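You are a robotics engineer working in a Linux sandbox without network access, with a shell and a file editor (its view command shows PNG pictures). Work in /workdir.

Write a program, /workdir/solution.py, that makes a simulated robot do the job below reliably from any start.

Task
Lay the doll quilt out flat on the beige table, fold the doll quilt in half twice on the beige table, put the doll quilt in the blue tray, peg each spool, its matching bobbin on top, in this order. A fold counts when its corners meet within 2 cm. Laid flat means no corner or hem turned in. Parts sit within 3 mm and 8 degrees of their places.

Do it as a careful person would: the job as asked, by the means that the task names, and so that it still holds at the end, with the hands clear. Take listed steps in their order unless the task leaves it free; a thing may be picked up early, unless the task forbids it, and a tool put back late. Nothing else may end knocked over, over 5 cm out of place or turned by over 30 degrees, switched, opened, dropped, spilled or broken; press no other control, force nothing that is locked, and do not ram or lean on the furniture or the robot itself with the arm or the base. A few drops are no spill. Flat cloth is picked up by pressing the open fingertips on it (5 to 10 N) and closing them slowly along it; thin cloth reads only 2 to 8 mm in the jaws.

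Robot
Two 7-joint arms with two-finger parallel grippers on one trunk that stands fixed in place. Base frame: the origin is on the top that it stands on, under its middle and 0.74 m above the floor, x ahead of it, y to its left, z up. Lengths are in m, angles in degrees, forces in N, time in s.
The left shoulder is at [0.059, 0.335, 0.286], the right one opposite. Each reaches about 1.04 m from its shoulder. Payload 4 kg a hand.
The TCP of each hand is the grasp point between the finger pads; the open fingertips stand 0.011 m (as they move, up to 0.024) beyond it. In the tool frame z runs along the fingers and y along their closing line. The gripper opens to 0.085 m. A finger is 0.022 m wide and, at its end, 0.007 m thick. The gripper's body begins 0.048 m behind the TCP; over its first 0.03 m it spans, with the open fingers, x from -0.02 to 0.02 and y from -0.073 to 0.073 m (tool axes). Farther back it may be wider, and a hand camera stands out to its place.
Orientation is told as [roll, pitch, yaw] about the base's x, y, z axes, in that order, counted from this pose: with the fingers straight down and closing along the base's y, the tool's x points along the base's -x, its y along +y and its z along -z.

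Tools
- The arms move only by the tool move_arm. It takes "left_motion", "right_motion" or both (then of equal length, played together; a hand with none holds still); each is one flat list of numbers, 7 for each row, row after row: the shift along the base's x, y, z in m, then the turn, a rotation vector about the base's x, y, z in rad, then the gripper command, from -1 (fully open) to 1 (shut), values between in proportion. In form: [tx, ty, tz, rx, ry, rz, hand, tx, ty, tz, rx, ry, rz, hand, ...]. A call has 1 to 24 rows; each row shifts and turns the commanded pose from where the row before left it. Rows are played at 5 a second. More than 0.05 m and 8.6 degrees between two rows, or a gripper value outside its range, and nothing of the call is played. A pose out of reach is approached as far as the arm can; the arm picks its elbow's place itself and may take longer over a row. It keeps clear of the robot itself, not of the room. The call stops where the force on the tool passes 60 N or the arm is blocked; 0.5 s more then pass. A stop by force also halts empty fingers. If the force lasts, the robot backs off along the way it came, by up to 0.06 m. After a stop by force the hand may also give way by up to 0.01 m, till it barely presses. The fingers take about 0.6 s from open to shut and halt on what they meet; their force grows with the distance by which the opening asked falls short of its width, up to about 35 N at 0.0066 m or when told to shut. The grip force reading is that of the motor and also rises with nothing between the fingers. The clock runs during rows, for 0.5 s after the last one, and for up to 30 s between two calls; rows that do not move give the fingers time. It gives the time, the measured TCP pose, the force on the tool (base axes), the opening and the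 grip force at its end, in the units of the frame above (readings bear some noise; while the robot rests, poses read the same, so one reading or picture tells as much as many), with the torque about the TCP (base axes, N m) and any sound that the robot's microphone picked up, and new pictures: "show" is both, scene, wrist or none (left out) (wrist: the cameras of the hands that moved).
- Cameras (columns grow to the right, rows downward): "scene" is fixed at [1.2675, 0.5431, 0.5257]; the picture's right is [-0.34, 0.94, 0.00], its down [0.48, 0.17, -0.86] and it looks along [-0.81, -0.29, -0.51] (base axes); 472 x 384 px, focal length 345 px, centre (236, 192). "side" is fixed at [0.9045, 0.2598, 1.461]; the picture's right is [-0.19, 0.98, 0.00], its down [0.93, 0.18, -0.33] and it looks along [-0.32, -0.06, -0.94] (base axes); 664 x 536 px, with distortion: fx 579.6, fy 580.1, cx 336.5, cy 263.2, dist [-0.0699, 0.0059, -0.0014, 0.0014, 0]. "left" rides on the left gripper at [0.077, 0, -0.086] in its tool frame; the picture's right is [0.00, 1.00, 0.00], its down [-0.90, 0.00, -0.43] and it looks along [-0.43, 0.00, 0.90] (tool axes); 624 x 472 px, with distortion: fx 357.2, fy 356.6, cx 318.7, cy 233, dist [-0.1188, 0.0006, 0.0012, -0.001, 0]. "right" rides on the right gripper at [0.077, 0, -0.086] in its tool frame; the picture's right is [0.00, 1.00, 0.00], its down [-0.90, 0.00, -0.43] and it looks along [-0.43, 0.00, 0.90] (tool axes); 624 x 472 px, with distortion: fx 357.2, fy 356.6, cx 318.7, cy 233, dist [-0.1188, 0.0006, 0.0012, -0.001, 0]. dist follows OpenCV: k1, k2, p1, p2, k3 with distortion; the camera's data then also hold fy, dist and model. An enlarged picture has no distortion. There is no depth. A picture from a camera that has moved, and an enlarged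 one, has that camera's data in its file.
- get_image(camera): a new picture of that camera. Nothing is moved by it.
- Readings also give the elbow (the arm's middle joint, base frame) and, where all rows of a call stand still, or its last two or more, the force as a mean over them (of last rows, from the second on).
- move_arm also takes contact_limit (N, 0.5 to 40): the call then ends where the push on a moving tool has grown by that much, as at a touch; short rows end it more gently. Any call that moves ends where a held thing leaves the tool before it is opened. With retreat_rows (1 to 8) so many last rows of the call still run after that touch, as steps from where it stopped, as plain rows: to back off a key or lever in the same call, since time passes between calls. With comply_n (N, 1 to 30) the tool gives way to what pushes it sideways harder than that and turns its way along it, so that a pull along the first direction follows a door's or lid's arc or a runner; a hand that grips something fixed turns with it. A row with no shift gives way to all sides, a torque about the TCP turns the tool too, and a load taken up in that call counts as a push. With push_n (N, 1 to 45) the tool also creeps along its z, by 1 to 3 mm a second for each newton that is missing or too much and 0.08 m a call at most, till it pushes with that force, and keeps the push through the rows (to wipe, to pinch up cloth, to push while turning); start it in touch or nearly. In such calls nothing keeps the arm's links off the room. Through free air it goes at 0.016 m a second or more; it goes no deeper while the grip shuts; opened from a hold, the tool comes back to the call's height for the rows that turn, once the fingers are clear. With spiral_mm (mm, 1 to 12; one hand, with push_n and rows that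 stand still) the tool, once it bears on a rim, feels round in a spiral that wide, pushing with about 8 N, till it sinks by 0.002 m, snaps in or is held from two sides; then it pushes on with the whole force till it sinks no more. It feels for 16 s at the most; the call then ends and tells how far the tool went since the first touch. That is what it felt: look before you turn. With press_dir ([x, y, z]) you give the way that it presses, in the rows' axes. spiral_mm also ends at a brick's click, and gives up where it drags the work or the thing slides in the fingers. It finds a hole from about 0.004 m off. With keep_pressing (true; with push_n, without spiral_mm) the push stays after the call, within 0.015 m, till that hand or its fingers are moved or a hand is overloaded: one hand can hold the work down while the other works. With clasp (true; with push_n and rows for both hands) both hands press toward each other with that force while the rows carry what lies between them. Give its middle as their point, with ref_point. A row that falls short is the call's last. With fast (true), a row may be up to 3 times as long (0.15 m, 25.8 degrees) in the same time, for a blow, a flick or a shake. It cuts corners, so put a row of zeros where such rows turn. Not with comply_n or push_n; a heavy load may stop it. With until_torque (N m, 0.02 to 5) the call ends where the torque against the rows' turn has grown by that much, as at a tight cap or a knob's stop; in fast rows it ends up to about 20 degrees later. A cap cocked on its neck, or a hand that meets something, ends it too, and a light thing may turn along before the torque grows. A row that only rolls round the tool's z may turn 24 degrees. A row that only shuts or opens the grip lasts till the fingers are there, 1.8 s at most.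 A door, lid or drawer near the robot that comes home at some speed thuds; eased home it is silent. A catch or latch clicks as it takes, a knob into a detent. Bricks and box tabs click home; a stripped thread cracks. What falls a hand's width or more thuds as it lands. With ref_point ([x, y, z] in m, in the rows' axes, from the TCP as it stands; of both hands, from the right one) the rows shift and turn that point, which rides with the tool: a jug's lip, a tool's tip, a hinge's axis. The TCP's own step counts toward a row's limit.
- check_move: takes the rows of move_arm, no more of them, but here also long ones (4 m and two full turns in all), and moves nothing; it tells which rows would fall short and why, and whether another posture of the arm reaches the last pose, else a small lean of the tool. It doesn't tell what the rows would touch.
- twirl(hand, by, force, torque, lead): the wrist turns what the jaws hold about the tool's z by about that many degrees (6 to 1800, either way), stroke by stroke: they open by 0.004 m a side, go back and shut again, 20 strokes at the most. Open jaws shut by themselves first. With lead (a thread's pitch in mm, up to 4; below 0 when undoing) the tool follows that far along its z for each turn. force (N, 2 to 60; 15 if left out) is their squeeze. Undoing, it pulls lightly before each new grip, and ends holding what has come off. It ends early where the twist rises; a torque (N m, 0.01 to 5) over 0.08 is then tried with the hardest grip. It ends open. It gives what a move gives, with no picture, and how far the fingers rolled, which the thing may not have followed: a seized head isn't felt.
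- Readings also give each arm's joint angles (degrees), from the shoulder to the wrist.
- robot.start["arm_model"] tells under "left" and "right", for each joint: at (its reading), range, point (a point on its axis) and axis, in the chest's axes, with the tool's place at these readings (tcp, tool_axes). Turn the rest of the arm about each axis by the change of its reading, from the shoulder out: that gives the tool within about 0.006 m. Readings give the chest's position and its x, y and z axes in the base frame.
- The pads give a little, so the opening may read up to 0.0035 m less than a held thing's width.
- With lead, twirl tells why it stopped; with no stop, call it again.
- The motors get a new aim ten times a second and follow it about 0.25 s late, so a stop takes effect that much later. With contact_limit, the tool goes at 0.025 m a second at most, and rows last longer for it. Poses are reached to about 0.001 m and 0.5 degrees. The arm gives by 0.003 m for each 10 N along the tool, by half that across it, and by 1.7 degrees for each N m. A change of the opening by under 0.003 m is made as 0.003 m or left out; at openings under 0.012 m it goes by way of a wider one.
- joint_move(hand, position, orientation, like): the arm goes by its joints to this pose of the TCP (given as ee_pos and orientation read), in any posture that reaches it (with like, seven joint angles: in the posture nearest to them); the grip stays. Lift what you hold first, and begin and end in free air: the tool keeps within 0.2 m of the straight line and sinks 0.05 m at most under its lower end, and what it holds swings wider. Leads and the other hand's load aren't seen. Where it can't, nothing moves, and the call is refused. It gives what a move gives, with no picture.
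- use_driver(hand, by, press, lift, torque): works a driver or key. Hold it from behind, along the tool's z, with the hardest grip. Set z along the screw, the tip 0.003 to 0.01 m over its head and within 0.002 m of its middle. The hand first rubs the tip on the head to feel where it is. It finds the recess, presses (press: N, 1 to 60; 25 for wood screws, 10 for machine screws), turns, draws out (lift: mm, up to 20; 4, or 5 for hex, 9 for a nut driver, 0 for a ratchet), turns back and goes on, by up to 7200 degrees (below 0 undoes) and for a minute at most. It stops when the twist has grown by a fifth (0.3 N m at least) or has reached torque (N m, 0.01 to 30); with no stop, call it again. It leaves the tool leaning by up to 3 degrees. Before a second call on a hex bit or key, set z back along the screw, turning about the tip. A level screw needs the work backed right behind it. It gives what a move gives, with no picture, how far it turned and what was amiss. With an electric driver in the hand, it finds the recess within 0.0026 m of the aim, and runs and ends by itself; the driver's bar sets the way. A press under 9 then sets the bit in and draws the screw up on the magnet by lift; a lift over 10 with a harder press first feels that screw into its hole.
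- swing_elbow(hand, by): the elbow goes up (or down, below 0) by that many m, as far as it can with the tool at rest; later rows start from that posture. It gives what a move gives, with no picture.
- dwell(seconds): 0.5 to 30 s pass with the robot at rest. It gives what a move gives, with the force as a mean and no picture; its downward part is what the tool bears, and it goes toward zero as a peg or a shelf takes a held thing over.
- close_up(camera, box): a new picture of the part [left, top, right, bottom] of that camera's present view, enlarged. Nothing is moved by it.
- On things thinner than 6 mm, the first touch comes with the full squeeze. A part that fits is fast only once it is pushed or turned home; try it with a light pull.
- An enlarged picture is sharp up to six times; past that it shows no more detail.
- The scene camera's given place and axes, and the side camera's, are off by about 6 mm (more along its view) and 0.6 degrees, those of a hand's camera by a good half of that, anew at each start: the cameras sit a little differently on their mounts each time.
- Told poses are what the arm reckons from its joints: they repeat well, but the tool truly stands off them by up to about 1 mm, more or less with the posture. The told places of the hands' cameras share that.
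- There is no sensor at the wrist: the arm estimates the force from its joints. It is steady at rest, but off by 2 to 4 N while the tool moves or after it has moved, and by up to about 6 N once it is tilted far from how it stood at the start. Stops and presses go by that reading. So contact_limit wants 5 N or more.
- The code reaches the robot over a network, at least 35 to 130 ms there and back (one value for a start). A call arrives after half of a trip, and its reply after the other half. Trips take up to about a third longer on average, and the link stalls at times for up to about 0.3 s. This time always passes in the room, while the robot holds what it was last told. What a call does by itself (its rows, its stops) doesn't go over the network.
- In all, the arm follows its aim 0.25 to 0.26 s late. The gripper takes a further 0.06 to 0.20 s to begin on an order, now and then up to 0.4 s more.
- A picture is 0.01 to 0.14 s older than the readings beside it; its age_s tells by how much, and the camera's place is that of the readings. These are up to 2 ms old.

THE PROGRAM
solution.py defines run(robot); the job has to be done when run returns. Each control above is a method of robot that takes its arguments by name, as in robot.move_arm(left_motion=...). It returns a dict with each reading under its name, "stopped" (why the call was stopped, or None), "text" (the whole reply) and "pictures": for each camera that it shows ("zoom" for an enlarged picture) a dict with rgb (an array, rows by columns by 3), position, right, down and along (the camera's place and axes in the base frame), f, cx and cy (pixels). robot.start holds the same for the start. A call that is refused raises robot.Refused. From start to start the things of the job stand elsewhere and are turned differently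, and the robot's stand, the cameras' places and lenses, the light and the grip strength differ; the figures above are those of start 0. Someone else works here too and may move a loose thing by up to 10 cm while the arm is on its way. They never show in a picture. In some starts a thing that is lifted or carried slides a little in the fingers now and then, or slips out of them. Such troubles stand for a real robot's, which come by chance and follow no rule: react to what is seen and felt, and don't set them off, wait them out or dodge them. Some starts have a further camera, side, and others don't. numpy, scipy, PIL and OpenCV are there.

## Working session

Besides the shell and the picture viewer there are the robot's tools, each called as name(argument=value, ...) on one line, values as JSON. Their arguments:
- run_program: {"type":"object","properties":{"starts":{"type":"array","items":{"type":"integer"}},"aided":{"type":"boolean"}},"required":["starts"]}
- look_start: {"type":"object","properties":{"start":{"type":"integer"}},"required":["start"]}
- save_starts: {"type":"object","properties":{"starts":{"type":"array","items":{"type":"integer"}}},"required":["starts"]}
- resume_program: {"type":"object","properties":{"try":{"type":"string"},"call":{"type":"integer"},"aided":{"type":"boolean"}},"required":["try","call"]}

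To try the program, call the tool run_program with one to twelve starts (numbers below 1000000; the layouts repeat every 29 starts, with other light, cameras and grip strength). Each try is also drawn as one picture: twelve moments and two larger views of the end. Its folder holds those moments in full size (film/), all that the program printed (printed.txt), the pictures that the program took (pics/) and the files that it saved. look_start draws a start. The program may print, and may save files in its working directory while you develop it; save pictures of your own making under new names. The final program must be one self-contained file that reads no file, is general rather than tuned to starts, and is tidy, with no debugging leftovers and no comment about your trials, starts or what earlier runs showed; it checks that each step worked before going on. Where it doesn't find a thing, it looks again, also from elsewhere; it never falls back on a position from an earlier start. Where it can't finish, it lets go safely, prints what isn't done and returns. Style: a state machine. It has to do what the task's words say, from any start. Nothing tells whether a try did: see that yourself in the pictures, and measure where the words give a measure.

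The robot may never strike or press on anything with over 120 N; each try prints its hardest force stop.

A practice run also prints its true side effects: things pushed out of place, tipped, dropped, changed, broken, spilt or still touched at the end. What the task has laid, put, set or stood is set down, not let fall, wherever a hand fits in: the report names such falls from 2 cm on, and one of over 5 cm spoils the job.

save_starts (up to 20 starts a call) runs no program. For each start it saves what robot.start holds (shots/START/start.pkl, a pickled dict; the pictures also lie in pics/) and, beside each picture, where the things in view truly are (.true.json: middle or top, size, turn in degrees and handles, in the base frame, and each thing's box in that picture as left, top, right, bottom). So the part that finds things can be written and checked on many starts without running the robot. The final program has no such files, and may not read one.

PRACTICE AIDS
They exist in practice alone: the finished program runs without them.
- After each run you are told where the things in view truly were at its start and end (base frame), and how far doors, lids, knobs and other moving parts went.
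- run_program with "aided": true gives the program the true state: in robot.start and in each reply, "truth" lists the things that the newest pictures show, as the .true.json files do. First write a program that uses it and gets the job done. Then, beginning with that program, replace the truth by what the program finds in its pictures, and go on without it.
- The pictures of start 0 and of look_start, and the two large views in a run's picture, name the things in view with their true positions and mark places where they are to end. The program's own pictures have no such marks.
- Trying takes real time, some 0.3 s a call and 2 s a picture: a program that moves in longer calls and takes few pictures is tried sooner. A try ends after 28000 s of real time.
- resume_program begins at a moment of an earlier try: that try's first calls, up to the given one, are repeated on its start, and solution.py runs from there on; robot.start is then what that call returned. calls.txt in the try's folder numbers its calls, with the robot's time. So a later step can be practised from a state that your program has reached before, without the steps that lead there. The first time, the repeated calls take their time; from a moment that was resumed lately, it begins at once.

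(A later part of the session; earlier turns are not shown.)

```bash
cd /workdir; cat src/f_cloth.py
```

```text
# ---------------------------------------------------------------------------- handling the quilt

@dataclass
class Pinch:
    """Where open fingertips press on the cloth, and how the hand shifts while they close."""
    xy: np.ndarray
    yaw: float
    lean: float
    width: float
    shift: tuple = (0.0, 0.0)


def stance(hand, direction, span):
    """The yaw and lean of one of two hands side by side, the left one toward the direction.

    Hands that are close lean apart, to keep their wrists clear of each other.
    """
    return direction + 180, np.interp(span, [0.13, 0.22], [9.0, 0.0]) * (-1 if hand == "left" else 1)


def pair(middle, z, direction, span, **way):
    """Way points for both hands side by side."""
    ways = {}
    for hand, side in zip(HANDS, (1, -1)):
        yaw, lean = stance(hand, direction, span)
        ways[hand] = dict(p=at(middle + side * span / 2 * along(direction), z), yaw=yaw,
                          tilt="reach" if span > 0.22 or z > 0.26 else leaning(yaw, lean)) | way
    return ways


def by_faces(tip, toward, pitch, gap=0.0, lean=0.0):
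    """The way point of a hand that takes cloth by its two faces.

    The fingers are pitched toward a direction, one of them above the other; tip is the lower one's.
    """
    axes = tool_axes(0.0, pitch * along(toward)) @ tool_axes(0.0).T @ tool_axes(toward + 90, leaning(toward + 90, lean))
    yaw, tilt = attitude(axes)
    return dict(p=tip - axes @ [0, np.sign(pitch) * gap / 2, tip_reach(gap)], yaw=yaw, tilt=tilt, gap=gap)


def all_in_reach(hand, ways):
    return all(in_reach(hand, way["p"], way["yaw"], way["tilt"]) for way in ways)


class QuiltHandler:
    """Looks at, spreads, folds and carries the quilt.

    Cloth is always lifted clear and then drawn over the table as it is lowered, so that it
    comes to lie straight behind the hands. One layer is pinched up from above. Several layers
    would shift on each other that way, so they are slid over the table's front edge and taken
    by their faces.
    """

    HELD_GAP = 0.0009
    OVERHANG = 0.021
    PITCH = 45.0
    SCOOP = ((0.0, -0.027), (0.0, -0.016), (-0.005, -0.008), (-0.007, 0.0), (-0.003, 0.008), (0.002, 0.012))
    ROLL = ((0.04, 0.03, 25), (0.1, 0.045, 5), (0.2, 0.05, -5), (0.4, 0.05, -10), (0.6, 0.048, -10), (0.8, 0.042, -10),
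            (0.93, 0.03, -20), (1.0, 0.018, -45))
    INTO_TRAY = ((0.145, 0.215, 30), (0.145, 0.168, 30), (0.10, 0.158, 30), (0.05, 0.135, 35), (0.005, 0.10, 35),
                 (-0.03, 0.068, 35), (-0.055, 0.046, 30), (-0.068, 0.034, 25))

    def __init__(self, arms, eyes, scene):
        self.arms, self.eyes, self.scene = arms, eyes, scene
        self.area = None
        self.untouched = False
        self.drawn = np.zeros(2)

    def look(self):
        """Finds the quilt's whole outline from above, with more pictures where one doesn't do."""
        scene, middle = self.scene, self.area.centre
        near = middle if scene.quilt is None else scene.quilt.centre
        spots = [middle + u * U + v * V for u, v in ((0.27, 0.1), (-0.3, -0.05), (0.27, -0.12), (0, 0))]
        aim, views = near, []
        for _ in range(5):
            hand = "right" if -0.15 < (aim - middle) @ U < 0.12 and (aim - middle) @ V < 0.15 else "left"
            self.arms.park(HANDS[hand == "left"])
            offset, height = (0.11, 0.51) if hand == "right" else (0.0, 0.42)
            views.append(self.eyes.look_down(hand, aim - offset * U, height, TABLE_YAW + 180))
            scene.note_furniture(views[-1])
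            quilt = find_quilt(views, near, scene)
            if quilt is None:
                aim, views = spots[0], []
                near, spots = aim, spots[1:] + spots[:1]
            elif len(quilt.hidden):
                aim = 0.7 * quilt.hidden[len(quilt.hidden) // 2] + 0.3 * quilt.centre
            else:
                scene.quilt, self.untouched = quilt, True
                show(quilt)  #DBG
                return quilt
        scene.quilt = None
        for hand in HANDS:
            self.strip_off(hand)
        raise Mishap("the whole quilt doesn't show")

    def strip_off(self, hand):
        """Trails any cloth that clings to a hand over the work area, and pulls free while the other hand holds it down."""
        arms, area, other = self.arms, self.area, HANDS[hand == "left"]
        outward = area.axes[0] if hand == "left" else -area.axes[0]
        low, high = (pair(area.centre + 0.07 * outward, z, area.angle, 0.14, gap=0.02) for z in (0.04, 0.15))
        log('STRIP', hand)  #DBG
        arms.park(other)
        behind = at(area.centre - 0.08 * outward, 0.28)
        arms.travel(hand, behind, low[hand]["yaw"], reaching_tilt(hand, behind), height=0.28)
        arms.go(hand, low[hand])
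        arms.go(other, dict(high[other], p=high[other]["p"] - at(0.12 * outward, 0.0)), high[other], low[other])
        arms.go(other, dict(p=at(arms.pos(other), 0.005)), step=0.005, contact_limit=10)
        arms.go(hand, dict(p=at(arms.pos(hand)[:2] + 0.06 * outward, 0.25)), may_stop=True)
        self.release(HANDS, 0.02)

    def feasible(self, pinches):
        """Gives each pinch the least lean that its hand can take there; tells whether all have one."""
        obstacles = self.scene.obstacles(cloth=False)
        for hand, pinch in pinches.items():
            for lean in sorted(pinch.lean + np.arange(-30, 31, 2), key=lambda lean: abs(lean - pinch.lean)):
                tilt = leaning(pinch.yaw, lean)
                if (all(in_reach(hand, at(pinch.xy, z), pinch.yaw, tilt) for z in (0.02, 0.12))
                        and clearance(at(pinch.xy, 0.022), tool_axes(pinch.yaw, tilt), pinch.width, obstacles) > 0.005):
                    pinch.lean = lean
                    break
            else:
                return False
        return True

    def touch(self, pinches, quilt):
        """Sets the open fingertips on the cloth, after a closer look at each spot."""
        arms, self.untouched = self.arms, False
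        ways = {h: [dict(p=at(p.xy, 0.10), yaw=p.yaw, tilt=leaning(p.yaw, p.lean), gap=p.width)] for h, p in pinches.items()}
        if len(pinches) == 2:
            apart = pinches["left"].xy - pinches["right"].xy
            aside = unit(apart) * max(0.32 - norm(apart), 0.0) / 2
            for hand, side in zip(HANDS, (1, -1)):
                ways[hand].insert(0, dict(ways[hand][0], p=at(pinches[hand].xy + side * aside, 0.17)))
        else:
            (hand, only), = pinches.items()
            arms.park(HANDS[hand == "left"])
            ways[hand].insert(0, dict(ways[hand][0], p=at(only.xy, 0.17)))
        arms.move(ways)
        for hand, pinch in pinches.items():
            if norm(arms.pos(hand) - at(pinch.xy, 0.10)) > 0.006:
                raise Mishap("the %s hand doesn't get to the quilt" % hand)
            if quilt is None: continue  #DBG
            drift = quilt.drift(self.eyes.look(hand), pinch.xy)
            if drift is not None:
                pinch.xy = pinch.xy + drift
            elif not quilt.still_at(self.eyes.last, pinch.xy):
                raise Mishap("the quilt has moved")
        arms.move({h: [dict(p=at(p.xy, 0.036), yaw=p.yaw, tilt=leaning(p.yaw, p.lean))] for h, p in pinches.items()})
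        arms.move({h: [dict(p=at(p.xy, 0.005))] for h, p in pinches.items()}, step=0.005, contact_limit=6)
        mark('touch', arms)  #DBG

    def pinch(self, pinches, quilt, push=7):
        """Presses the open fingertips on the cloth and closes them along it."""
        arms = self.arms
        self.touch(pinches, quilt)
        arms.play({h: [[*np.divide(p.shift, 4), 0, 0, 0, 0, grip] for grip in np.linspace(arms.grip[h], 1, 5)[1:]]
                   + [[0, 0, 0, 0, 0, 0, 1]] for h, p in pinches.items()}, push_n=push)
        mark('closed', arms)  #DBG
        self.check_grip(pinches)

    def check_grip(self, hands):
        for hand in hands:
            if self.arms.gap(hand) < self.HELD_GAP:
                raise Mishap("the %s hand has no cloth" % hand)

    def carry(self, pairs, step=0.045):
        self.arms.move({h: [ways[h] for ways in pairs] for h in HANDS}, step=step)
        mark('carried', self.arms)  #DBG
        self.check_grip(HANDS)

    def held_pair(self):
        """The middle between the hands, and the direction and distance from the right one to the left."""
        left, right = (self.arms.pos(h)[:2] for h in HANDS)
        return (left + right) / 2, heading(left - right), norm(left - right)

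    def release(self, hands, gap):
        """Opens the fingers and draws them out of the cloth, the two hands away from each other."""
        arms = self.arms
        arms.set_gap(hands, gap)
        out = {h: arms.pos(h) - 0.05 * arms.axes(h)[:, 2] for h in hands}
        ways = {h: [dict(p=p), dict(p=at(p, max(p[2], 0.13)))] for h, p in out.items()}
        if len(hands) == 2:
            middle, direction, span = self.held_pair()
            for hand, way in pair(middle, 0.2, direction, max(span, 0.32)).items():
                ways[hand].append(dict(p=way["p"], tilt="reach"))
        while arms.move(ways, may_stop=True) and "left the tool" in arms.read["stopped"]:
            pass
        mark('released', arms)  #DBG

    def put_down(self):
        """After a mishap, lowers whatever cloth is still held onto the work area and lets go."""
        arms, area = self.arms, self.area
        shut = [h for h in HANDS if arms.grip[h] > 0.99]
        if any(arms.gap(h) >= self.HELD_GAP and arms.pos(h)[2] > 0.06 for h in shut):
            middle, direction, span = self.held_pair()
            high = 0.39
            path = [(area.centre + 0.06 * V, high), (area.centre + 0.03 * V, 0.2), (area.centre - 0.1 * V, 0.05)]
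            if len(shut) == 2:
                pairs = [pair(middle, high, direction, span)] + [pair(xy, z, area.angle, span) for xy, z in path]
                ways = {h: [ways[h] for ways in pairs] for h in HANDS}
            else:
                ways = {h: [dict(p=at(xy, z), tilt="reach") for xy, z in [(arms.pos(h), high)] + path] for h in shut}
            arms.move(ways, may_stop=True)
            self.scene.quilt = None
        if shut:
            self.release(shut, 0.04)

    def drape(self, quilt, skip):
        """Lifts the quilt by a corner, or the likeliest thing to one, and draws it out along its diagonal."""
        arms, hand = self.arms, "left"
        merit = (np.minimum(quilt.turn, 90) / 90 + quilt.is_hem + 4 * np.linalg.norm(quilt.outline - quilt.centre, axis=1))
        choices = []
        for i in np.argsort(-merit):
            if len(choices) <= skip and all(norm(quilt.outline[i] - c.xy) > 0.05 for c in choices):
                inward = quilt.inward_at(i)
                options = [Pinch(quilt.outline[i] + 0.037 * inward, heading(inward) + turn, 0.0, 0.048, 0.024 * inward) for turn in (0, 180)]
                choices += [p for p in options if self.feasible({hand: p})][:1]
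        if not choices:
            raise Mishap("no edge of the quilt is in reach")
        log('DRAPE', skip, round(choices[-1].xy @ U, 3), round(choices[-1].xy @ V, 3))  #DBG
        self.pinch({hand: choices[-1]}, quilt)
        forward = -unit(self.area.axes.sum(0))
        ways = [dict(p=at(self.area.centre + d * forward, z), yaw=heading(forward) - 90, tilt="reach")
                for d, z in ((-0.28, 0.48), (-0.23, 0.34), (0.12, 0.07), (0.21, 0.04))]
        arms.go(hand, dict(p=at(arms.pos(hand), 0.12)), dict(p=at((arms.pos(hand)[:2] + quilt.centre) / 2, 0.36), tilt="reach"), ways[0])
        mark('hanging', arms)  #DBG
        self.check_grip([hand])
        arms.go(hand, *ways[1:], step=0.035)
        self.release([hand], 0.05)
        self.scene.quilt, self.drawn = None, forward
        return True

    def edge_pinches(self, edge, inset, depth, width):
        """A pinch across an edge near each of its ends, or None if the hands can't get there."""
        for give in ((0, 0), (0.025, 0), (0, 0.025), (0.05, 0), (0, 0.05)):
            spots = edge.spots(inset + give[0], inset + give[1])
            if abs(wrap(heading(spots[0] - spots[1]) - TABLE_YAW - 35)) > 90:
                spots.reverse()
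            apart = spots[0] - spots[1]
            pinches = {h: Pinch(xy + depth * edge.inward, *stance(h, heading(apart), norm(apart)), width, width / 2 * edge.inward)
                       for h, xy in zip(HANDS, spots)}
            if norm(apart) > 0.18 and self.feasible(pinches):
                return pinches
        return None

    def spread(self, quilt, edges, turn_over=False):
        """Lifts the quilt by the best of these edges, pulls that taut and lays it down square.

        The best is a long hem that trailed when the quilt was last laid down.
        """
        def merit(edge, pinches):
            return min(norm(pinches["left"].xy - pinches["right"].xy), 0.28) + 0.14 * edge.hem + 0.03 * edge.inward @ self.drawn

        grasps = [(edge, pinches) for edge in edges for pinches in [self.edge_pinches(edge, 0.024, 0.034, 0.05)] if pinches]
        if not grasps:
            return False
        edge, pinches = max(grasps, key=lambda grasp: merit(*grasp))
        log('SPREAD', round(edge.length, 3), round(edge.hem, 2), [(round(p.xy @ U, 3), round(p.xy @ V, 3), p.lean) for p in pinches.values()])  #DBG
        self.pinch(pinches, quilt)
        arms, area = self.arms, self.area
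        middle, direction, span = self.held_pair()
        forward = np.sign(edge.inward @ across(along(direction))) * (1 if turn_over else -1) * area.axes[1]
        centre = area.centre + np.clip((middle - quilt.centre) @ along(direction), -0.03, 0.03) * area.axes[0]
        arms.move({h: [dict(p=at(arms.pos(h), 0.12))] for h in HANDS})
        self.carry([pair((middle + quilt.centre) / 2, 0.3, direction, span),
                    pair(centre - 0.08 * forward, 0.39, (direction + area.angle) / 2, span),
                    pair(centre - 0.16 * forward, 0.39, area.angle, span)])
        taut = pair(centre - 0.16 * forward, 0.39, area.angle, max(span, 0.37))
        arms.move({h: [dict(p=taut[h]["p"])] for h in HANDS}, step=0.004, contact_limit=5)
        log('stretch', round(span, 3), round(self.held_pair()[2], 3))  #DBG
        self.check_grip(HANDS)
        span = max(span, self.held_pair()[2] - 0.008)
        for path in (((-0.21, 0.35), (-0.18, 0.29), (0.03, 0.10)), ((0.145, 0.07), (0.11, 0.033))):
            self.carry([pair(centre + d * forward, z, area.angle, span) for d, z in path], step=0.03)
        if not turn_over:
            arms.move({h: [dict(p=at(arms.pos(h), 0.015))] for h in HANDS}, step=0.005, contact_limit=5)
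            arms.play({h: [[*(0.045 * forward + outward * 0.004 * area.axes[0]) / 4, 0, 0, 0, 0, grip]
                           for grip in np.linspace(1, grip_command(0.05), 5)[1:]] for h, outward in zip(HANDS, (1, -1))}, push_n=5)
        self.release(HANDS, 0.05)
        self.scene.quilt, self.drawn = None, forward
        return True

    def wipe_out(self, quilt):
        """Turns out a corner that lies over: the shut fingertips slide under it, lift it over and press it down."""
        arms, flap = self.arms, quilt.corner_gaps.max()
        corner = quilt.corners[quilt.corner_gaps.argmax()]
        inward = unit(quilt.centre - corner)
        for hand, turn in product(HANDS[::-1], (0, 180)):
            spot = Pinch(corner + 0.011 * inward, heading(inward) + turn, 0.0, 0.0)
            if self.feasible({hand: spot}) and abs(spot.lean) < 5:
                break
        else:
            return False
        log('WIPE', hand, turn, quilt.corner_gaps.round(3))  #DBG
        arc = [(2 * flap + 0.02, 0.03), (2 * flap + 0.02, 0.003), (1.8 * flap, 0.003), (1.5 * flap, 0.55 * flap),
               (flap, 0.7 * flap), (-0.008, 0.55 * flap)]
        ways = [dict(p=at(spot.xy + d * inward, z + tip_reach(0.0))) for d, z in arc]
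        self.untouched = False
        arms.park(HANDS[hand == "left"])
        arms.travel(hand, ways[0]["p"], spot.yaw, leaning(spot.yaw, spot.lean), gap=0.0)
        arms.go(hand, *ways[1:], step=0.006)
        arms.go(hand, dict(p=at(arms.pos(hand), 0.01)), step=0.005, contact_limit=5)
        mark('wiped', arms)  #DBG
        arms.go(hand, dict(p=at(arms.pos(hand), 0.1)))
        return True

    def smooth(self, quilt):
        """Presses on a whole hem and drags the quilt by it, which draws out the rucks behind."""
        arms, area = self.arms, self.area
        hems = [edge for edge in quilt.edges if edge.hem > 0.85 and edge.length > 0.29 and abs(edge.inward @ area.axes[1]) > 0.8]
        drags = []
        for edge in hems:
            spots = self.edge_pinches(edge, 0.035, 0.024, 0.02)
            forward = -np.sign(edge.inward @ area.axes[1]) * area.axes[1]
            lead = (edge.points.mean(0) - area.centre) @ forward
            if spots and lead < QUILT_SIDE / 2 + 0.03:
                drags.append((np.ptp(edge.depths) + 0.2 * lead, edge, spots, forward, lead))
        if not drags:
            return False
        _, edge, spots, forward, lead = min(drags, key=lambda drag: drag[0])
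        log('SMOOTH', round(lead, 3), forward @ V)  #DBG
        self.touch(spots, quilt)
        middle, _, span = self.held_pair()
        aside = (middle - area.centre) @ area.axes[0] - np.clip((edge.points.mean(0) - area.centre) @ area.axes[0], -0.03, 0.03)
        goal = area.centre + (max(QUILT_SIDE / 2, lead + np.clip(0.5 * (1 - quilt.share), 0.045, 0.09)) - 0.024) * forward + aside * area.axes[0]
        arms.play({h: [[*(way["p"] - arms.pos(h))[:2] / 7, 0, 0, 0, 0, arms.grip[h]]] * 7
                   for h, way in pair(goal, 0.0, area.angle, span + 0.008).items()}, push_n=5)
        self.release(HANDS, 0.02)
        self.scene.quilt = None
        return True

    def press_corners(self, quilt):
        """Presses the creases out of each corner, in a few dabs from inside toward its tip."""
        arms, (lengthwise, crosswise) = self.arms, quilt.box.axes
        for corners, out in ((quilt.corners[:2], crosswise), (quilt.corners[:1:-1], -crosswise)):
            sides = dict(zip(HANDS, (lengthwise, -lengthwise)))
            pinches = {h: Pinch(corner - 0.034 * sides[h] - 0.043 * out, *stance(h, quilt.box.angle, QUILT_SIDE), 0.03)
                       for h, corner in zip(HANDS, corners)}
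            if not self.feasible(pinches):
                return False
            log('IRON')  #DBG
            self.touch(pinches, quilt)
            arms.play({h: [[0, 0, 0, 0, 0, 0, arms.grip[h]]] for h in HANDS}, push_n=8)
            for aside, ahead in ((0.023, 0.0), (0.0, 0.02)):
                dab = {h: [(0, 0, 0.012), (0, 0, 0), at(aside * sides[h] + ahead * out, 0), (0, 0, -0.012), (0, 0, 0), (0, 0, 0)] for h in HANDS}
                arms.play({h: [[*shift, 0, 0, 0, arms.grip[h]] for shift in dab[h]] for h in HANDS})
                mark('dab', arms)  #DBG
            arms.move({h: [dict(p=at(arms.pos(h), 0.12))] for h in HANDS})
        return True

    @property
    def lane(self):
        """How far along the table the folded quilt's middle has to lie to pass by the tray."""
        return max(float((self.scene.tray.rim(0.01) @ U).max()) + QUILT_SIDE / 4 + 0.035, 0.3)

    def first_fold_pinches(self, quilt):
        """A pinch at either end of the quilt's middle line across the table, or None if the hands can't get there."""
        ends = quilt.corners.reshape(2, 2, 2).mean(1)
        direction = heading(ends[0] - ends[1])
        pinches = {h: Pinch(end - side * 0.0165 * along(direction), direction, 0.0, 0.05) for h, end, side in zip(HANDS, ends, (1, -1))}
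        return pinches if self.feasible(pinches) else None

    def fold_once(self, quilt):
        """Lifts the flat quilt along its middle and lays the two halves down on each other, square to the front edge."""
        self.pinch(self.first_fold_pinches(quilt), quilt)
        middle, direction, span = self.held_pair()
        goal, angle = (self.lane - 0.07) * U + (FRONT_EDGE + QUILT_SIDE / 2 + 0.04) * V, heading(V)
        self.carry([pair(middle, 0.05, direction, span, yaw=direction), pair(middle + 0.04 * U, 0.2, direction, span, yaw=direction)]
                   + [pair(goal + behind * U, z, angle, span, yaw=angle) for behind, z in
                      ((0.31, 0.20), (0.29, 0.178), (0.21, 0.152), (0.15, 0.12), (0.07, 0.055), (0.03, 0.035), (0.0, 0.035))], step=0.03)
        self.release(HANDS, 0.05)
        self.scene.quilt = None

    def press_on(self, quilt, spot):
        """Sets the right hand's open fingertips on the folded quilt; gives the spot as a closer look found it."""
        pinch = Pinch(spot, quilt.box.angle + 90, 0.0, FULL_GAP)
        if not self.feasible({"right": pinch}):
            raise Mishap("the right hand can't get onto the quilt")
        self.touch({"right": pinch}, quilt)
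        return pinch.xy

    def slide(self, shift, turn=0.0):
        """Slides all layers together under the pressing fingertips, then lifts the hand off."""
        arms, count = self.arms, 2 + int(max(norm(shift) / 0.012, abs(turn) / 3))
        arms.play({"right": [[*shift / count, 0, 0, 0, np.radians(turn) / count, -1]] * count}, push_n=5)
        mark('slid', arms)  #DBG
        arms.go("right", dict(p=at(arms.pos("right"), 0.1)))

    def lined_up(self, quilt):
        """Whether the folded quilt lies in the lane, square to the front edge."""
        box = quilt.box
        return abs(box.angle - TABLE_YAW) < 5 and -0.025 < box.centre @ U - self.lane < 0.03

    def line_up(self, quilt):
        box = quilt.box
        spot = self.press_on(quilt, box.centre)
        self.slide((self.lane - spot @ U) * U, TABLE_YAW - box.angle)

    def take_front_end(self, quilt, aside):
        """Slides the folded quilt's front end over the table's edge and takes it by its faces, so far aside of its middle.

        Gives the fingertips' place, the hand's sideways lean, and the quilt's corners once it is slid.
        """
        arms, corners, inward = self.arms, quilt.corners, quilt.box.axes[1]
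        end = corners[2:].mean(0)
        spot = end + 0.075 * inward
        found = self.press_on(quilt, spot)
        shift = inward * (FRONT_EDGE - self.OVERHANG - (end + found - spot) @ V) / (inward @ V)
        self.slide(shift)
        drift = quilt.drift(self.eyes.look("right"), spot, shift + found - spot)
        if drift is None:
            raise Mishap("the quilt didn't slide along")
        moved = shift + found - spot + drift
        edge = ((end + moved) @ U + aside) * U + FRONT_EDGE * V

        def way(inside, z, gap=FULL_GAP):
            return by_faces(at(edge + (inside - 0.008 * np.sin(np.radians(lean))) * V, z), heading(V), self.PITCH, gap, lean)

        for lean in range(0, 31, 3):
            under = [way(-0.055, 0.04), way(-0.05, 0.0), way(-0.03, -0.028), way(-0.012, -0.028)]
            if all_in_reach("right", under):
                break
        log('TAKE lean', lean, 'lane', round(self.lane, 3), 'edge u', round(edge @ U, 3), 'end v', round((end + moved) @ V, 4))  #DBG
        try:
            arms.go("right", *under)
            mark('under', arms)  #DBG
            arms.go("right", *[way(*place) for place in self.SCOOP], step=0.005)
        except Mishap:
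            arms.go("right", way(-0.05, -0.01), way(-0.055, 0.06), may_stop=True)
            raise
        arms.go("right", *[way(*self.SCOOP[-1], gap) for gap in (0.07, 0.055, 0.04, 0.028, 0.016, 0.008, 0.0, 0.0)])
        mark('shut', arms)  #DBG
        self.check_grip(["right"])
        return arms.pos("right") + tip_reach(0.0) * arms.axes("right")[:, 2], lean, corners + moved

    def swing(self, ways, step=0.025):
        self.arms.go("right", *ways, step=step)
        mark('swung', self.arms)  #DBG
        self.check_grip(["right"])

    def draw_out(self, tip, toward, pitch, rise=0.006):
        """Raises the upper finger and draws the lower one out from under the end of the cloth."""
        arms, away = self.arms, -np.sign(pitch) * along(toward)
        arms.go("right", *[by_faces(tip, toward, pitch, gap) for gap in (0.014, 0.026, 0.026)])
        mark('open', arms)  #DBG
        arms.go("right", *[by_faces(tip + at(d * away, z), toward, pitch, 0.026) for d, z in ((0.028, rise), (0.04, 0.07))], step=0.015)
        mark('out', arms)  #DBG
        self.scene.quilt = None

    def fold_twice(self, quilt):
        """Rolls the strip's front half over, low and with its end bent up, till the open corner lies on the far one."""
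        start, lean, corners = self.take_front_end(quilt, 0.021)
        far, near, inward = corners[0], corners[3], quilt.box.axes[1]
        goal = start[:2] + far - near + (0.004 - 2 * (start[:2] - near) @ inward) * inward
        log('TURN far', (far @ np.c_[U, V]).round(4), 'near', (near @ np.c_[U, V]).round(4), 'goal', (goal[:2] @ np.c_[U, V]).round(4))  #DBG
        self.swing([by_faces(at(start[:2] + share * (goal - start[:2]), z), heading(V), pitch, lean=lean * (1 - share))
                    for share, z, pitch in self.ROLL])
        _, z, pitch = self.ROLL[-1]
        self.draw_out(at(goal, z), heading(V), pitch)

    def hang(self, quilt):
        """Lifts the packet by its second fold till its layers hang straight; gives the spot below it."""
        start, lean, _ = self.take_front_end(quilt, 0.018)
        length = QUILT_SIDE / 2 - self.OVERHANG
        tail = start[:2] + length * V
        self.swing([by_faces(at(tail - length * np.cos(angle) * V, start[2] + (length + 0.01) * np.sin(angle)), heading(V),
                             min(90 - np.degrees(angle), self.PITCH), lean=lean) for angle in np.radians([20, 40, 60, 75])]
                   + [by_faces(at(tail - 0.02 * V, 0.222), heading(V), 0)], step=0.03)
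        return tail

    def stow(self, quilt):
        """Draws the hanging packet over the tray's rim and down into the tray, square with the walls."""
        tray = self.scene.tray
        square = (tray.angle - TABLE_YAW + 45) % 90 - 45
        for toward in TABLE_YAW + square + np.array([180, 90, 270]):
            lay = [by_faces(at(tray.centre + behind * along(toward) - 0.018 * along(toward + 90), z), toward, pitch) for behind, z, pitch in self.INTO_TRAY]
            if all_in_reach("right", lay):
                break
        else:
            raise Mishap("the tray is out of reach")
        tail = self.hang(quilt)
        log('STOW toward', round(toward - TABLE_YAW), 'tray', (tray.centre @ np.c_[U, V]).round(3))  #DBG
        self.swing([by_faces(at((tail + tray.centre) / 2, 0.22), (heading(V) + toward) / 2, 10), lay[0]], step=0.035)
        self.swing(lay[1:])
        behind, z, pitch = self.INTO_TRAY[-1]
        self.draw_out(at(tray.centre + behind * along(toward) - 0.018 * along(toward + 90), z), toward, pitch, rise=0.03)
```

```bash
cd /workdir; cat src/e_scene.py src/h_job.py; cat dev/r_q.py dev/dbg.py
```

```text
# ---------------------------------------------------------------------------- the scene

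class Scene:
    """Where things were last seen."""

    def __init__(self):
        self.tray = self.stand = self.board = self.quilt = None
        self.parts = {}
        self.pegged = {}
        self.seen_from = {}

    def note_furniture(self, view):
        """Takes over the places that a view shows, where things have moved or it shows them better."""
        for name, find in (("tray", find_tray), ("stand", find_stand), ("board", find_board)):
            old, new = getattr(self, name), find(view)
            if new is None:
                continue
            distance = norm(view.origin - at(new.centre, 0.0))
            if old is not None:
                new.angle = old.angle + (new.angle - old.angle + 90) % 180 - 90
            if old is None or distance < self.seen_from[name] + 0.02 or norm(new.centre - old.centre) > 0.015:
                log(name, new.centre.round(4), new.angle, true_rect(dict(tray='blue tray', stand='peg stand', board='')[name]))  #DBG
                setattr(self, name, new)
                self.seen_from[name] = distance

    def shows_things(self, view, points, rgb):
        """Which of these points on the table have the stand, the board or the tray before them."""
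        covered = np.zeros(len(points), bool)
        for rect, top in ((self.stand, STAND_TOP), (self.board, BOARD_TOP), (self.tray, TRAY_RIM)):
            if rect is not None:
                raised = view.origin + (points - view.origin) * (1 - top / view.origin[2])
                within = np.minimum(rect.distance(points), rect.distance(raised)) < 0.01
                if rect is self.tray:
                    blue, hue = within & tray_blue(rgb), hsv(rgb)[0]
                    if blue.any():
                        blue &= hue < np.percentile(hue[blue], 30) + PATCH_HUE_GAP
                    within &= blue | (rect.distance(raised) > -0.012)
                covered |= within
        return covered

    def obstacles(self, without=None, cloth=True):
        """Points on everything that a hand has to keep clear of."""
        points = [part.body() for key, part in self.parts.items() if key != without]
        if self.tray is not None:
            points.append([at(xy, z) for xy in self.tray.rim(0.006) for z in (TRAY_RIM, TRAY_RIM / 2)])
        if self.board is not None:
            rim = Rect(self.board.centre, self.board.angle, np.add(BOARD_SIZE, 0.012))
            points.append([at(xy, BOARD_TOP - 0.002) for xy in rim.grid(0.006)])
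        if self.stand is not None:
            points.append([at(xy, STAND_TOP) for xy in self.stand.grid(0.006)])
            for index, xy in enumerate(peg_places(self.stand)):
                points.append([at(xy, z) for z in np.arange(PEG_TOP + 0.004, 0, -0.005)])
                if index in self.pegged.values():
                    points.append(Part("spool", None, at(xy, PEG_TOP - 0.006)).body())
        if cloth and self.quilt is not None:
            points.append([at(xy, 0.015) for xy in self.quilt.outline[::3]])
        return np.vstack([np.zeros((0, 3))] + [np.reshape(p, (-1, 3)) for p in points])

    def work_area(self):
        """A free square of the quilt's size on the table, as near as may be to where both hands reach best."""
        best = (SHOULDER["left"][:2] + SHOULDER["right"][:2]) / 2 + 0.38 * U - 0.14 * V
        fixed = np.vstack([rect.rim(0.01) for rect in (self.tray, self.stand, self.board) if rect is not None])

        def cost(area):
            room = Rect(area.centre, area.angle, (QUILT_SIDE, QUILT_SIDE + 0.06)).distance(fixed).min()
            return norm(area.centre - best) + 0.003 * abs(area.angle - TABLE_YAW) - 2 * min(room, 0.035) - 6 * min(room, 0.01)

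        return min((Rect(best + u * U + v * V, TABLE_YAW + turn, (QUILT_SIDE, QUILT_SIDE))
                    for u in np.arange(-0.06, 0.081, 0.005) for v in np.arange(-0.04, 0.161, 0.02)
                    for turn in (0, -10, 10, -20, 20)), key=cost)


# ---------------------------------------------------------------------------- the job

class State(Enum):
    SURVEY = "find everything on the table"
    CLEAR = "clear the work area"
    FLATTEN = "lay the quilt out flat"
    FOLD_ONCE = "fold the quilt in half"
    FOLD_TWICE = "fold the quilt in half again"
    STOW = "put the quilt in the tray"
    CHECK_TRAY = "see that the quilt lies folded in the tray"
    PEG = "peg the spools and bobbins"
    CHECK_PEGS = "see that the spools and bobbins sit on their pegs"
    DONE = "nothing"


TRIES = {State.SURVEY: 12, State.CLEAR: 30, State.FLATTEN: 45, State.FOLD_ONCE: 14, State.FOLD_TWICE: 14,
         State.STOW: 14, State.CHECK_TRAY: 10, State.PEG: 30, State.CHECK_PEGS: 40}
PART_KEYS = [(colour, kind) for colour in ("orange", "teal") for kind in ("spool", "bobbin")]
SURVEY_SPOTS = [u * U + v * V for u, v in ((0.67, -0.27), (0.48, -0.22), (0.16, -0.2), (0.66, 0.08), (0.76, -0.36), (0.34, -0.1))]


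class Job:
    """The state machine. Each state looks first, does one step and names the next state."""

    def __init__(self, robot):
        self.robot = robot
        self.arms = Arms(robot)
        self.eyes = Eyes(self.arms)
        self.scene = Scene()
        self.cloth = QuiltHandler(self.arms, self.eyes, self.scene)
        self.parts = PartHandler(self.arms, self.eyes, self.scene)
        self.moves = []

    def run(self, state=State.SURVEY):
        tries = dict(TRIES)
        while state is not State.DONE and tries[state] > 0:
            tries[state] -= 1
            enter(state)  #DBG
            try:
                state = getattr(self, state.name.lower())()
            except (Mishap, self.robot.Refused) as mishap:
                print("%s: %s" % (state.value, mishap))
                log('MISHAP', mishap)  #DBG
                self.recover()
        self.withdraw()
        if state is not State.DONE:
            states = list(State)
            print("Not done: " + "; ".join(s.value for s in states[states.index(state):-1]))

    def recover(self):
        """Puts down whatever the hands hold, so that the step can begin afresh."""
        for _ in range(3):
            try:
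                if self.parts.hold:
                    self.parts.check_grip()
                    self.parts.set_down(self.parts.free_spot(self.arms.pos(PartHandler.HAND)))
                self.cloth.put_down()
                return
            except (Mishap, self.robot.Refused):
                continue
        self.parts.hold = None

    def withdraw(self):
        for hand in HANDS:
            with suppress(Mishap, self.robot.Refused):
                self.arms.park(hand)

    def missing_parts(self):
        return [key for key in PART_KEYS if key not in self.scene.parts and key not in self.scene.pegged]

    def search(self, spots, enough):
        """Looks down on spot after spot, noting what shows, till there is enough."""
        scene = self.scene
        self.arms.park("right")
        for spot in spots:
            if enough():
                return
            view = self.eyes.look_down("left", spot, 0.44, TABLE_YAW + 180 if spot @ U > 0.4 else None)
            scene.note_furniture(view)
            quilt = find_quilt([view], spot, scene)
            if quilt is not None and (scene.quilt is None or not len(quilt.hidden)):
                scene.quilt = quilt
            for part in find_parts(view, spot, 0.3):
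                key = part.colour, part.kind
                doubtful = not part.upright and (key in scene.parts or quilt is not None and quilt.covers(part.top))
                if part.colour and key not in scene.pegged and not doubtful and not (key in scene.parts and scene.parts[key].upright):
                    scene.parts[key] = part
                    log('part', part, true_top(key))  #DBG

    def survey(self):
        scene = self.scene
        self.search(SURVEY_SPOTS, lambda: scene.tray and scene.stand and scene.quilt and not self.missing_parts())
        return State.CLEAR if scene.tray and scene.stand else State.SURVEY

    def in_the_way(self):
        """The parts that the quilt could sweep away or come to lie on."""
        area, quilt = self.cloth.area, self.scene.quilt
        swept = Rect(area.centre, area.angle, (QUILT_SIDE, 2 * QUILT_SIDE))
        keys = []
        for key, part in self.scene.parts.items():
            margin = 0.05 if part.kind == "spool" else 0.033
            beside = quilt is not None and np.linalg.norm(quilt.outline - part.top[:2], axis=1).min() < margin
            if beside or swept.distance(part.top) < margin:
                keys.append(key)
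        return swept, keys

    def clear(self):
        self.cloth.area = self.scene.work_area()
        log('area', self.cloth.area.centre @ U, self.cloth.area.centre @ V, self.cloth.area.angle)  #DBG
        self.search(SURVEY_SPOTS, lambda: not self.missing_parts())
        swept, keys = self.in_the_way()
        if not keys:
            return State.FLATTEN
        spot = self.parts.free_spot(self.scene.parts[keys[0]].top, swept)
        self.parts.pick(keys[0], spot)
        self.parts.set_down(spot)
        return State.CLEAR

    def flatten(self):
        quilt = self.cloth.look()
        if self.moves[-1:] == ["press"] and quilt.flat and self.cloth.first_fold_pinches(quilt):
            return State.FOLD_ONCE
        self.cloth.area = self.scene.work_area()
        for name, move in self.flattening_moves(quilt):
            self.moves.append(name)
            if move():
                break
        return State.FLATTEN

    def since(self, *names):
        """The flattening moves tried since the last one of these names."""
        return list(takewhile(lambda name: name not in names, reversed(self.moves)))

    def flattening_moves(self, quilt):
        """The moves that could help, the gentlest first; those that were just tried in vain are left out."""
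        cloth = self.cloth
        lying = self.since("spread", "turn over", "drape")
        lifts = self.since("drape").count("spread")
        hems = [edge for edge in quilt.edges if edge.hem > 0.6]
        if quilt.lies_out(0.018) and self.moves[-1:] != ["press"] and lying.count("press") < 2:
            yield "press", lambda: cloth.press_corners(quilt)
        if quilt.share > 0.92 and "smooth" in lying and quilt.corner_gaps.max() > CORNER_GAP:
            if "wipe" not in lying:
                yield "wipe", lambda: cloth.wipe_out(quilt)
            if quilt.corner_gaps.max() < 0.025 and quilt.is_hem.mean() > 0.93:
                yield "turn over", lambda: cloth.spread(quilt, hems, turn_over=True)
        if self.moves[-1:] != ["turn over"] and lying.count("smooth") < np.searchsorted([0.74, 0.88, 0.92], quilt.share):
            yield "smooth", lambda: cloth.smooth(quilt)
        if lifts < (8 if quilt.share > 0.6 else 4):
            yield "spread", lambda: cloth.spread(quilt, quilt.edges if lifts < 2 else hems)
        yield "drape", lambda: cloth.drape(quilt, skip=self.moves.count("drape") // 3 % 3)

    def seen_quilt(self):
        """The quilt as it lies now, looked at again unless it was left alone since the last look."""
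        return self.scene.quilt if self.cloth.untouched else self.cloth.look()

    def fold_once(self):
        self.moves = []
        quilt = self.seen_quilt()
        if not (quilt.flat and self.cloth.first_fold_pinches(quilt)):
            return State.FLATTEN
        self.cloth.fold_once(quilt)
        return State.FOLD_TWICE

    def fold_twice(self):
        quilt = self.cloth.look()
        if not quilt.folded(1):
            return State.FLATTEN
        if not self.cloth.lined_up(quilt):
            self.cloth.line_up(quilt)
            return State.FOLD_TWICE
        self.cloth.fold_twice(quilt)
        return State.STOW

    def stow(self):
        self.scene.note_furniture(self.eyes.look_down("right", self.scene.tray.centre + 0.07 * U, 0.42, TABLE_YAW + 180))
        quilt = self.cloth.look()
        if not quilt.folded(2):
            return State.FLATTEN
        if not self.cloth.lined_up(quilt):
            self.cloth.line_up(quilt)
            return State.STOW
        self.cloth.stow(quilt)
        return State.CHECK_TRAY

    def check_tray(self):
        self.arms.park("right")
        view = self.eyes.look_down("left", self.scene.tray.centre + 0.04 * V, 0.4)
        self.scene.note_furniture(view)
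        quilt = self.scene.quilt = find_quilt([view], self.scene.tray.centre, self.scene)
        show(quilt)  #DBG
        inside = quilt is not None and self.scene.tray.distance(quilt.outline).max() < -0.008
        log('inside', quilt and self.scene.tray.distance(quilt.outline).max().round(3), quilt and quilt.folded(2, slack=0.005))  #DBG
        if PAR.get('noredo'): return State.PEG  #DBG
        return State.PEG if inside and quilt.folded(2, slack=0.005) else State.FLATTEN

    def peg(self):
        scene, parts = self.scene, self.parts
        key = next(key for key in PART_KEYS if key not in scene.pegged)
        self.search(SURVEY_SPOTS, lambda: key in scene.parts)
        if key not in scene.parts:
            raise Mishap("the %s %s doesn't show" % key)
        if not scene.parts[key].upright:
            parts.stand_up(key, parts.free_spot(self.cloth.area.centre))
            return State.PEG
        index = PART_KEYS.index(key) // 2
        parts.pick(key, peg_places(scene.stand)[index])
        if parts.hold.part.upright and parts.peg(index):
            scene.pegged[key] = index
        else:
            parts.set_down(parts.free_spot(self.cloth.area.centre + 0.1 * U))
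        return State.CHECK_PEGS

    def check_pegs(self):
        """Looks at the pile that was last added to, and at both once they are complete."""
        pegged = self.scene.pegged
        keys = [key for key in pegged if key[1] == "bobbin"] if len(pegged) == len(PART_KEYS) else list(pegged)[-1:]
        for key in keys:
            if not self.parts.seated(key, pegged[key]):
                print("the %s %s doesn't sit on its peg" % key)
                del pegged[key]
        return State.DONE if len(pegged) == len(PART_KEYS) else State.PEG


def run(robot):
    Job(robot).run()

def run(robot):
    TRIES.update({State.FLATTEN: 17, State.FOLD_ONCE: 2, State.FOLD_TWICE: 3, State.STOW: 3})
    PAR.update(slack=0.012, noredo=1, zoom=1, stop=lambda s: s is State.PEG)
    go(robot)


import pickle, time, traceback
PAR = {}
_LOG = open('log.txt', 'w'); _S = dict(n=0, truth=None, t=0, t0=time.time(), hard=0, calls=0)
def log(*a): print('%6.1f' % _S['t'], *a, file=_LOG, flush=True)
def keep(view, hand):
    _S['n'] += 1; name = 'v%03d_%s' % (_S['n'], hand)
    pic = dict(view.picture); ok, png = cv2.imencode('.png', pic.pop('rgb')[..., ::-1]); open(name + '.png', 'wb').write(png.tobytes())
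    pickle.dump((pic, view.tcp, view.tool, view.gap, view.mount, view.cast, _S['truth']), open(name + '.pkl', 'wb'))
    log('   pic', name)
def T(name):
    return (_S.get('all') or {}).get(name)
def true_top(key):
    t = T(key[0] + (' quilting spool' if key[1] == 'spool' else ' bobbin'))
    return t and (t['centre'][:2], t['foot_top_z'], t['tilt'])
def true_rect(name):
    t = T(name); return t and (t['centre'][:2], t['yaw'])
def true_over(self, part):
    if not _S.get('all'): return None
    s = T('peg stand'); t = true_top((part.colour, part.kind))
    pegs = peg_places(Rect(np.array(s['centre'][:2]), s['yaw'], STAND_SIZE))
    return min((np.round((np.array(t[0]) - p) * 1000, 1) for p in pegs), key=norm), t[1:]
def qtruth():
    q = T('doll quilt')
    if not q: return ''
    C = np.array(q['own_corners']); D = np.linalg.norm(C[:, None] - C[None], axis=-1)
    uv = [(int(round(c[:2] @ U * 1000)), int(round(c[:2] @ V * 1000)), int(round(c[2] * 1000))) for c in C]
    pairs = min(max(D[0, 1], D[2, 3]), max(D[0, 3], D[1, 2]))
    return 'Q %s open %.2f top %.3f pair %.0f all %.0f' % (uv, q['lies_open'], q['top_z'], pairs * 1000, D.max() * 1000)
def mark(tag, arms):
    if _S.get('state') in (State.FOLD_ONCE, State.FOLD_TWICE, State.STOW) and T('doll quilt'):
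        return log('  ', tag, 'gaps', [arms.gap(h) for h in HANDS], 'R', (arms.pos('right')[:2] @ np.c_[U, V] * 1000).round().tolist(), round(arms.pos('right')[2] * 1000), qtruth())
    log('  ', tag, 'j3', [round(arms.joints(h)[2]) for h in HANDS], 'gaps', [arms.gap(h) for h in HANDS], 'Fz', [arms.read[h + '_ft_force'][2] for h in HANDS], qtruth())
def enter(state):
    a = _S['job'].arms; _S['state'] = state
    log('== %s  real %.0f calls %d' % (state.name, time.time() - _S['t0'], _S['calls']), 'j3', [a.joints(h)[2] for h in HANDS], 'elbow v %.3f' % (np.array(a.read['left_elbow'][:2]) @ V))
    job = _S['job']; q = job.scene.quilt
    pickle.dump((state.name, job.eyes.mounts, job.eyes.cast, {k: (vars(v) if hasattr(v, '__dict__') else v) for k, v in vars(job.scene).items() if k in ('tray', 'stand', 'board')},
                 {k: vars(v) for k, v in job.scene.parts.items()}, job.scene.pegged, job.cloth.area and vars(job.cloth.area), job.arms.grip), open('state_%03d.pkl' % _S['calls'], 'wb'))
    if PAR.get('stop') and PAR['stop'](state): raise StopIteration
def show(q):
    if q is None: return log('quilt None')
    log('quilt area %.3f flat %s box %s %.1f' % (q.area / QUILT_SIDE**2, q.flat, np.round(q.box.size, 4), q.box.angle),
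        'hem %.2f' % q.is_hem.mean(), qtruth())
    st = _S.get('state'); eyes = _S['job'].eyes
    ks = {State.FOLD_TWICE: (0, 3), State.STOW: (0,)}.get(st, range(4) if q.share > 0.93 and PAR.get('zoom') else ())
    C = [q.corners[k] for k in ks]
    if st is State.CHECK_TRAY and T('doll quilt'): C = [q.corners[np.linalg.norm(q.corners - corners().mean(0), axis=1).argmin()]]
    n0 = _S['n']
    for c in C if PAR.get('zoom') else []:
        try: eyes.enlarge(at(c + 0.025 * unit(q.centre - c), 0.005), 0.055)
        except Exception as e: log('zoom failed', e)
    P = q.plan; im = np.ascontiguousarray(P.rgb[..., ::-1].clip(0, 255).astype(np.uint8))
    px = lambda p: tuple(np.round(P.pixel(p)).astype(int).tolist())
    for p in q.outline: cv2.circle(im, px(p), 0, (0, 0, 0), -1)
    for p in q.outline[q.is_hem]: cv2.circle(im, px(p), 1, (0, 255, 0), -1)
    for e in q.edges: cv2.line(im, px(e.points[0]), px(e.points[-1]), (255, 0, 0), 1)
    for c in (T('doll quilt') or {}).get('own_corners', []): cv2.drawMarker(im, px(np.array(c)), (0, 0, 255), 0, 9, 2)
    c = np.array(px(q.centre)).clip(260, im.shape[0] - 260)
    cv2.imwrite('q%03d.jpg' % n0, im[c[1] - 260:c[1] + 260, c[0] - 260:c[0] + 260][::-1])
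class Spy:
    def __init__(s, robot):
        s._r = robot; s.start = robot.start; s.Refused = robot.Refused; s.seen(robot.start)
    def seen(s, r):
        _S['t'] = r.get('time_s', _S['t'])
        if r.get('truth'):
            _S['truth'] = r['truth']; _S.setdefault('all', {}).update({t['name']: t for t in r['truth']})
    def __getattr__(s, name):
        def call(**k):
            r = getattr(s._r, name)(**k); s.seen(r); _S['calls'] += 1
            if 'left_elbow' in r and np.array(r['left_elbow'][:2]) @ V > 0.225: log('   ELBOW v %.3f' % (np.array(r['left_elbow'][:2]) @ V), r['left_ee_pos'], r['left_joint angles'])
            if r.get('stopped') and 'as much as was asked' not in r['stopped'] or 0: log('   STOP', r['stopped'][:150])
            return r
        return call
def start_no():
    import os, re
    m = re.search(r'start(\d+)', os.getcwd()); return int(m.group(1)) if m else -1
def go(robot, state=None, setup=None):
    job = _S['job'] = Job(Spy(robot))
    try:
        if setup: setup(job)
        job.run(*([state] if state else []))
    except StopIteration: log('STOPPED by harness')
    except Exception: log(traceback.format_exc()); print(traceback.format_exc()[-600:])
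    log('END real %.0f calls %d' % (time.time() - _S['t0'], _S['calls']), qtruth())
def restore(job, path):
    import glob
    name, mounts, cast, rects, parts, pegged, area, grip = pickle.load(open(glob.glob(path)[0], 'rb'))
    job.eyes.mounts, job.eyes.cast = mounts, cast
    for k, v in rects.items(): setattr(job.scene, k, v and Rect(**v))
    job.scene.parts = {k: Part(**v) for k, v in parts.items()}; job.scene.pegged = pegged
    job.cloth.area = area and Rect(**area); job.arms.grip = grip; job.scene.seen_from = {k: 0.45 for k in rects}
    return State[name]
def corners():
    return np.array(T('doll quilt')['own_corners'])[:, :2]
def run_no():
    import os, re
    m = re.search(r'(\d+)_start', os.getcwd()); return int(m.group(1)) if m else -1
def snap(tag, half=0.16):
    job = _S['job']; r = job.robot._r; P = _S.get('scenecam') or _S.setdefault('scenecam', r.get_image(camera='scene')['pictures']['scene'])
    c = np.array(T("doll quilt")["centre"]); c[2] = min(job.arms.pos(h)[2] for h in HANDS); c[2] = max(c[2] / 2, 0.02)
    d = c - np.array(P['position']); z = d @ P['along']; x, y = P['cx'] + P['f'] * (d @ P['right']) / z, P['cy'] + P['f'] * (d @ P['down']) / z; w = P['f'] * half / z
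    im = r.close_up(camera='scene', box=[int(x - w), int(y - w * 0.8), int(x + w), int(y + w * 0.8)])['pictures']['zoom']['rgb']
    _S['snaps'] = _S.get('snaps', 0) + 1; cv2.imwrite('s%02d_%s.jpg' % (_S['snaps'], tag), im[..., ::-1])
def rel(tag):
    a = _S['job'].arms; C = np.array(T('doll quilt')['own_corners']); L, R = a.pos('left'), a.pos('right')
    s = unit((L - R)[:2]); f = -across(s); m = (L + R) / 2
    D = np.linalg.norm(C[:, None] - C[None], axis=-1).max()
    log('REL %-8s' % tag, [(int((c - m)[:2] @ f * 1000), int((c - m)[:2] @ s * 1000), int(c[2] * 1000)) for c in C], 'all %.0f' % (D * 1000), 'top %.0f' % (T('doll quilt')['top_z'] * 1000), 'gaps', a.gap('left'), a.gap('right'))
def zoom(tag, hand, p, half=0.03):
    job = _S['job']; v = _S.get('zv' + hand)
    if v is None or norm(v.tcp - job.arms.pos(hand)) > 0.01: v = _S['zv' + hand] = job.eyes.look(hand)
    c = v.pixels(np.array(p)); w = half / norm(p - v.origin) * v.focal[0]
    im = job.robot._r.close_up(camera=hand, box=[int(max(c[0] - w, 0)), int(max(c[1] - w * 0.75, 0)), int(min(c[0] + w, 623)), int(min(c[1] + w * 0.75, 471))])['pictures']['zoom']['rgb']
    _S['snaps'] = _S.get('snaps', 0) + 1; cv2.imwrite('s%02d_%s.jpg' % (_S['snaps'], tag), im[..., ::-1])
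def resume(robot, name):
    job = _S['job'] = Job(Spy(robot)); _S['state'] = State.FOLD_TWICE
    run, call = name.split('@'); return job, restore(job, '/workdir/runs/%s/state_%03d.pkl' % (run, int(call)))
AFTER1 = {18: '053_start18@75', 23: '053_start23@88', 4: '053_start4@107', 5: '053_start5@107', 13: '053_start13@108', 7: '053_start7@125', 6: '053_start6@152', 3: '053_start3@155', 9: '053_start9@173'}
```

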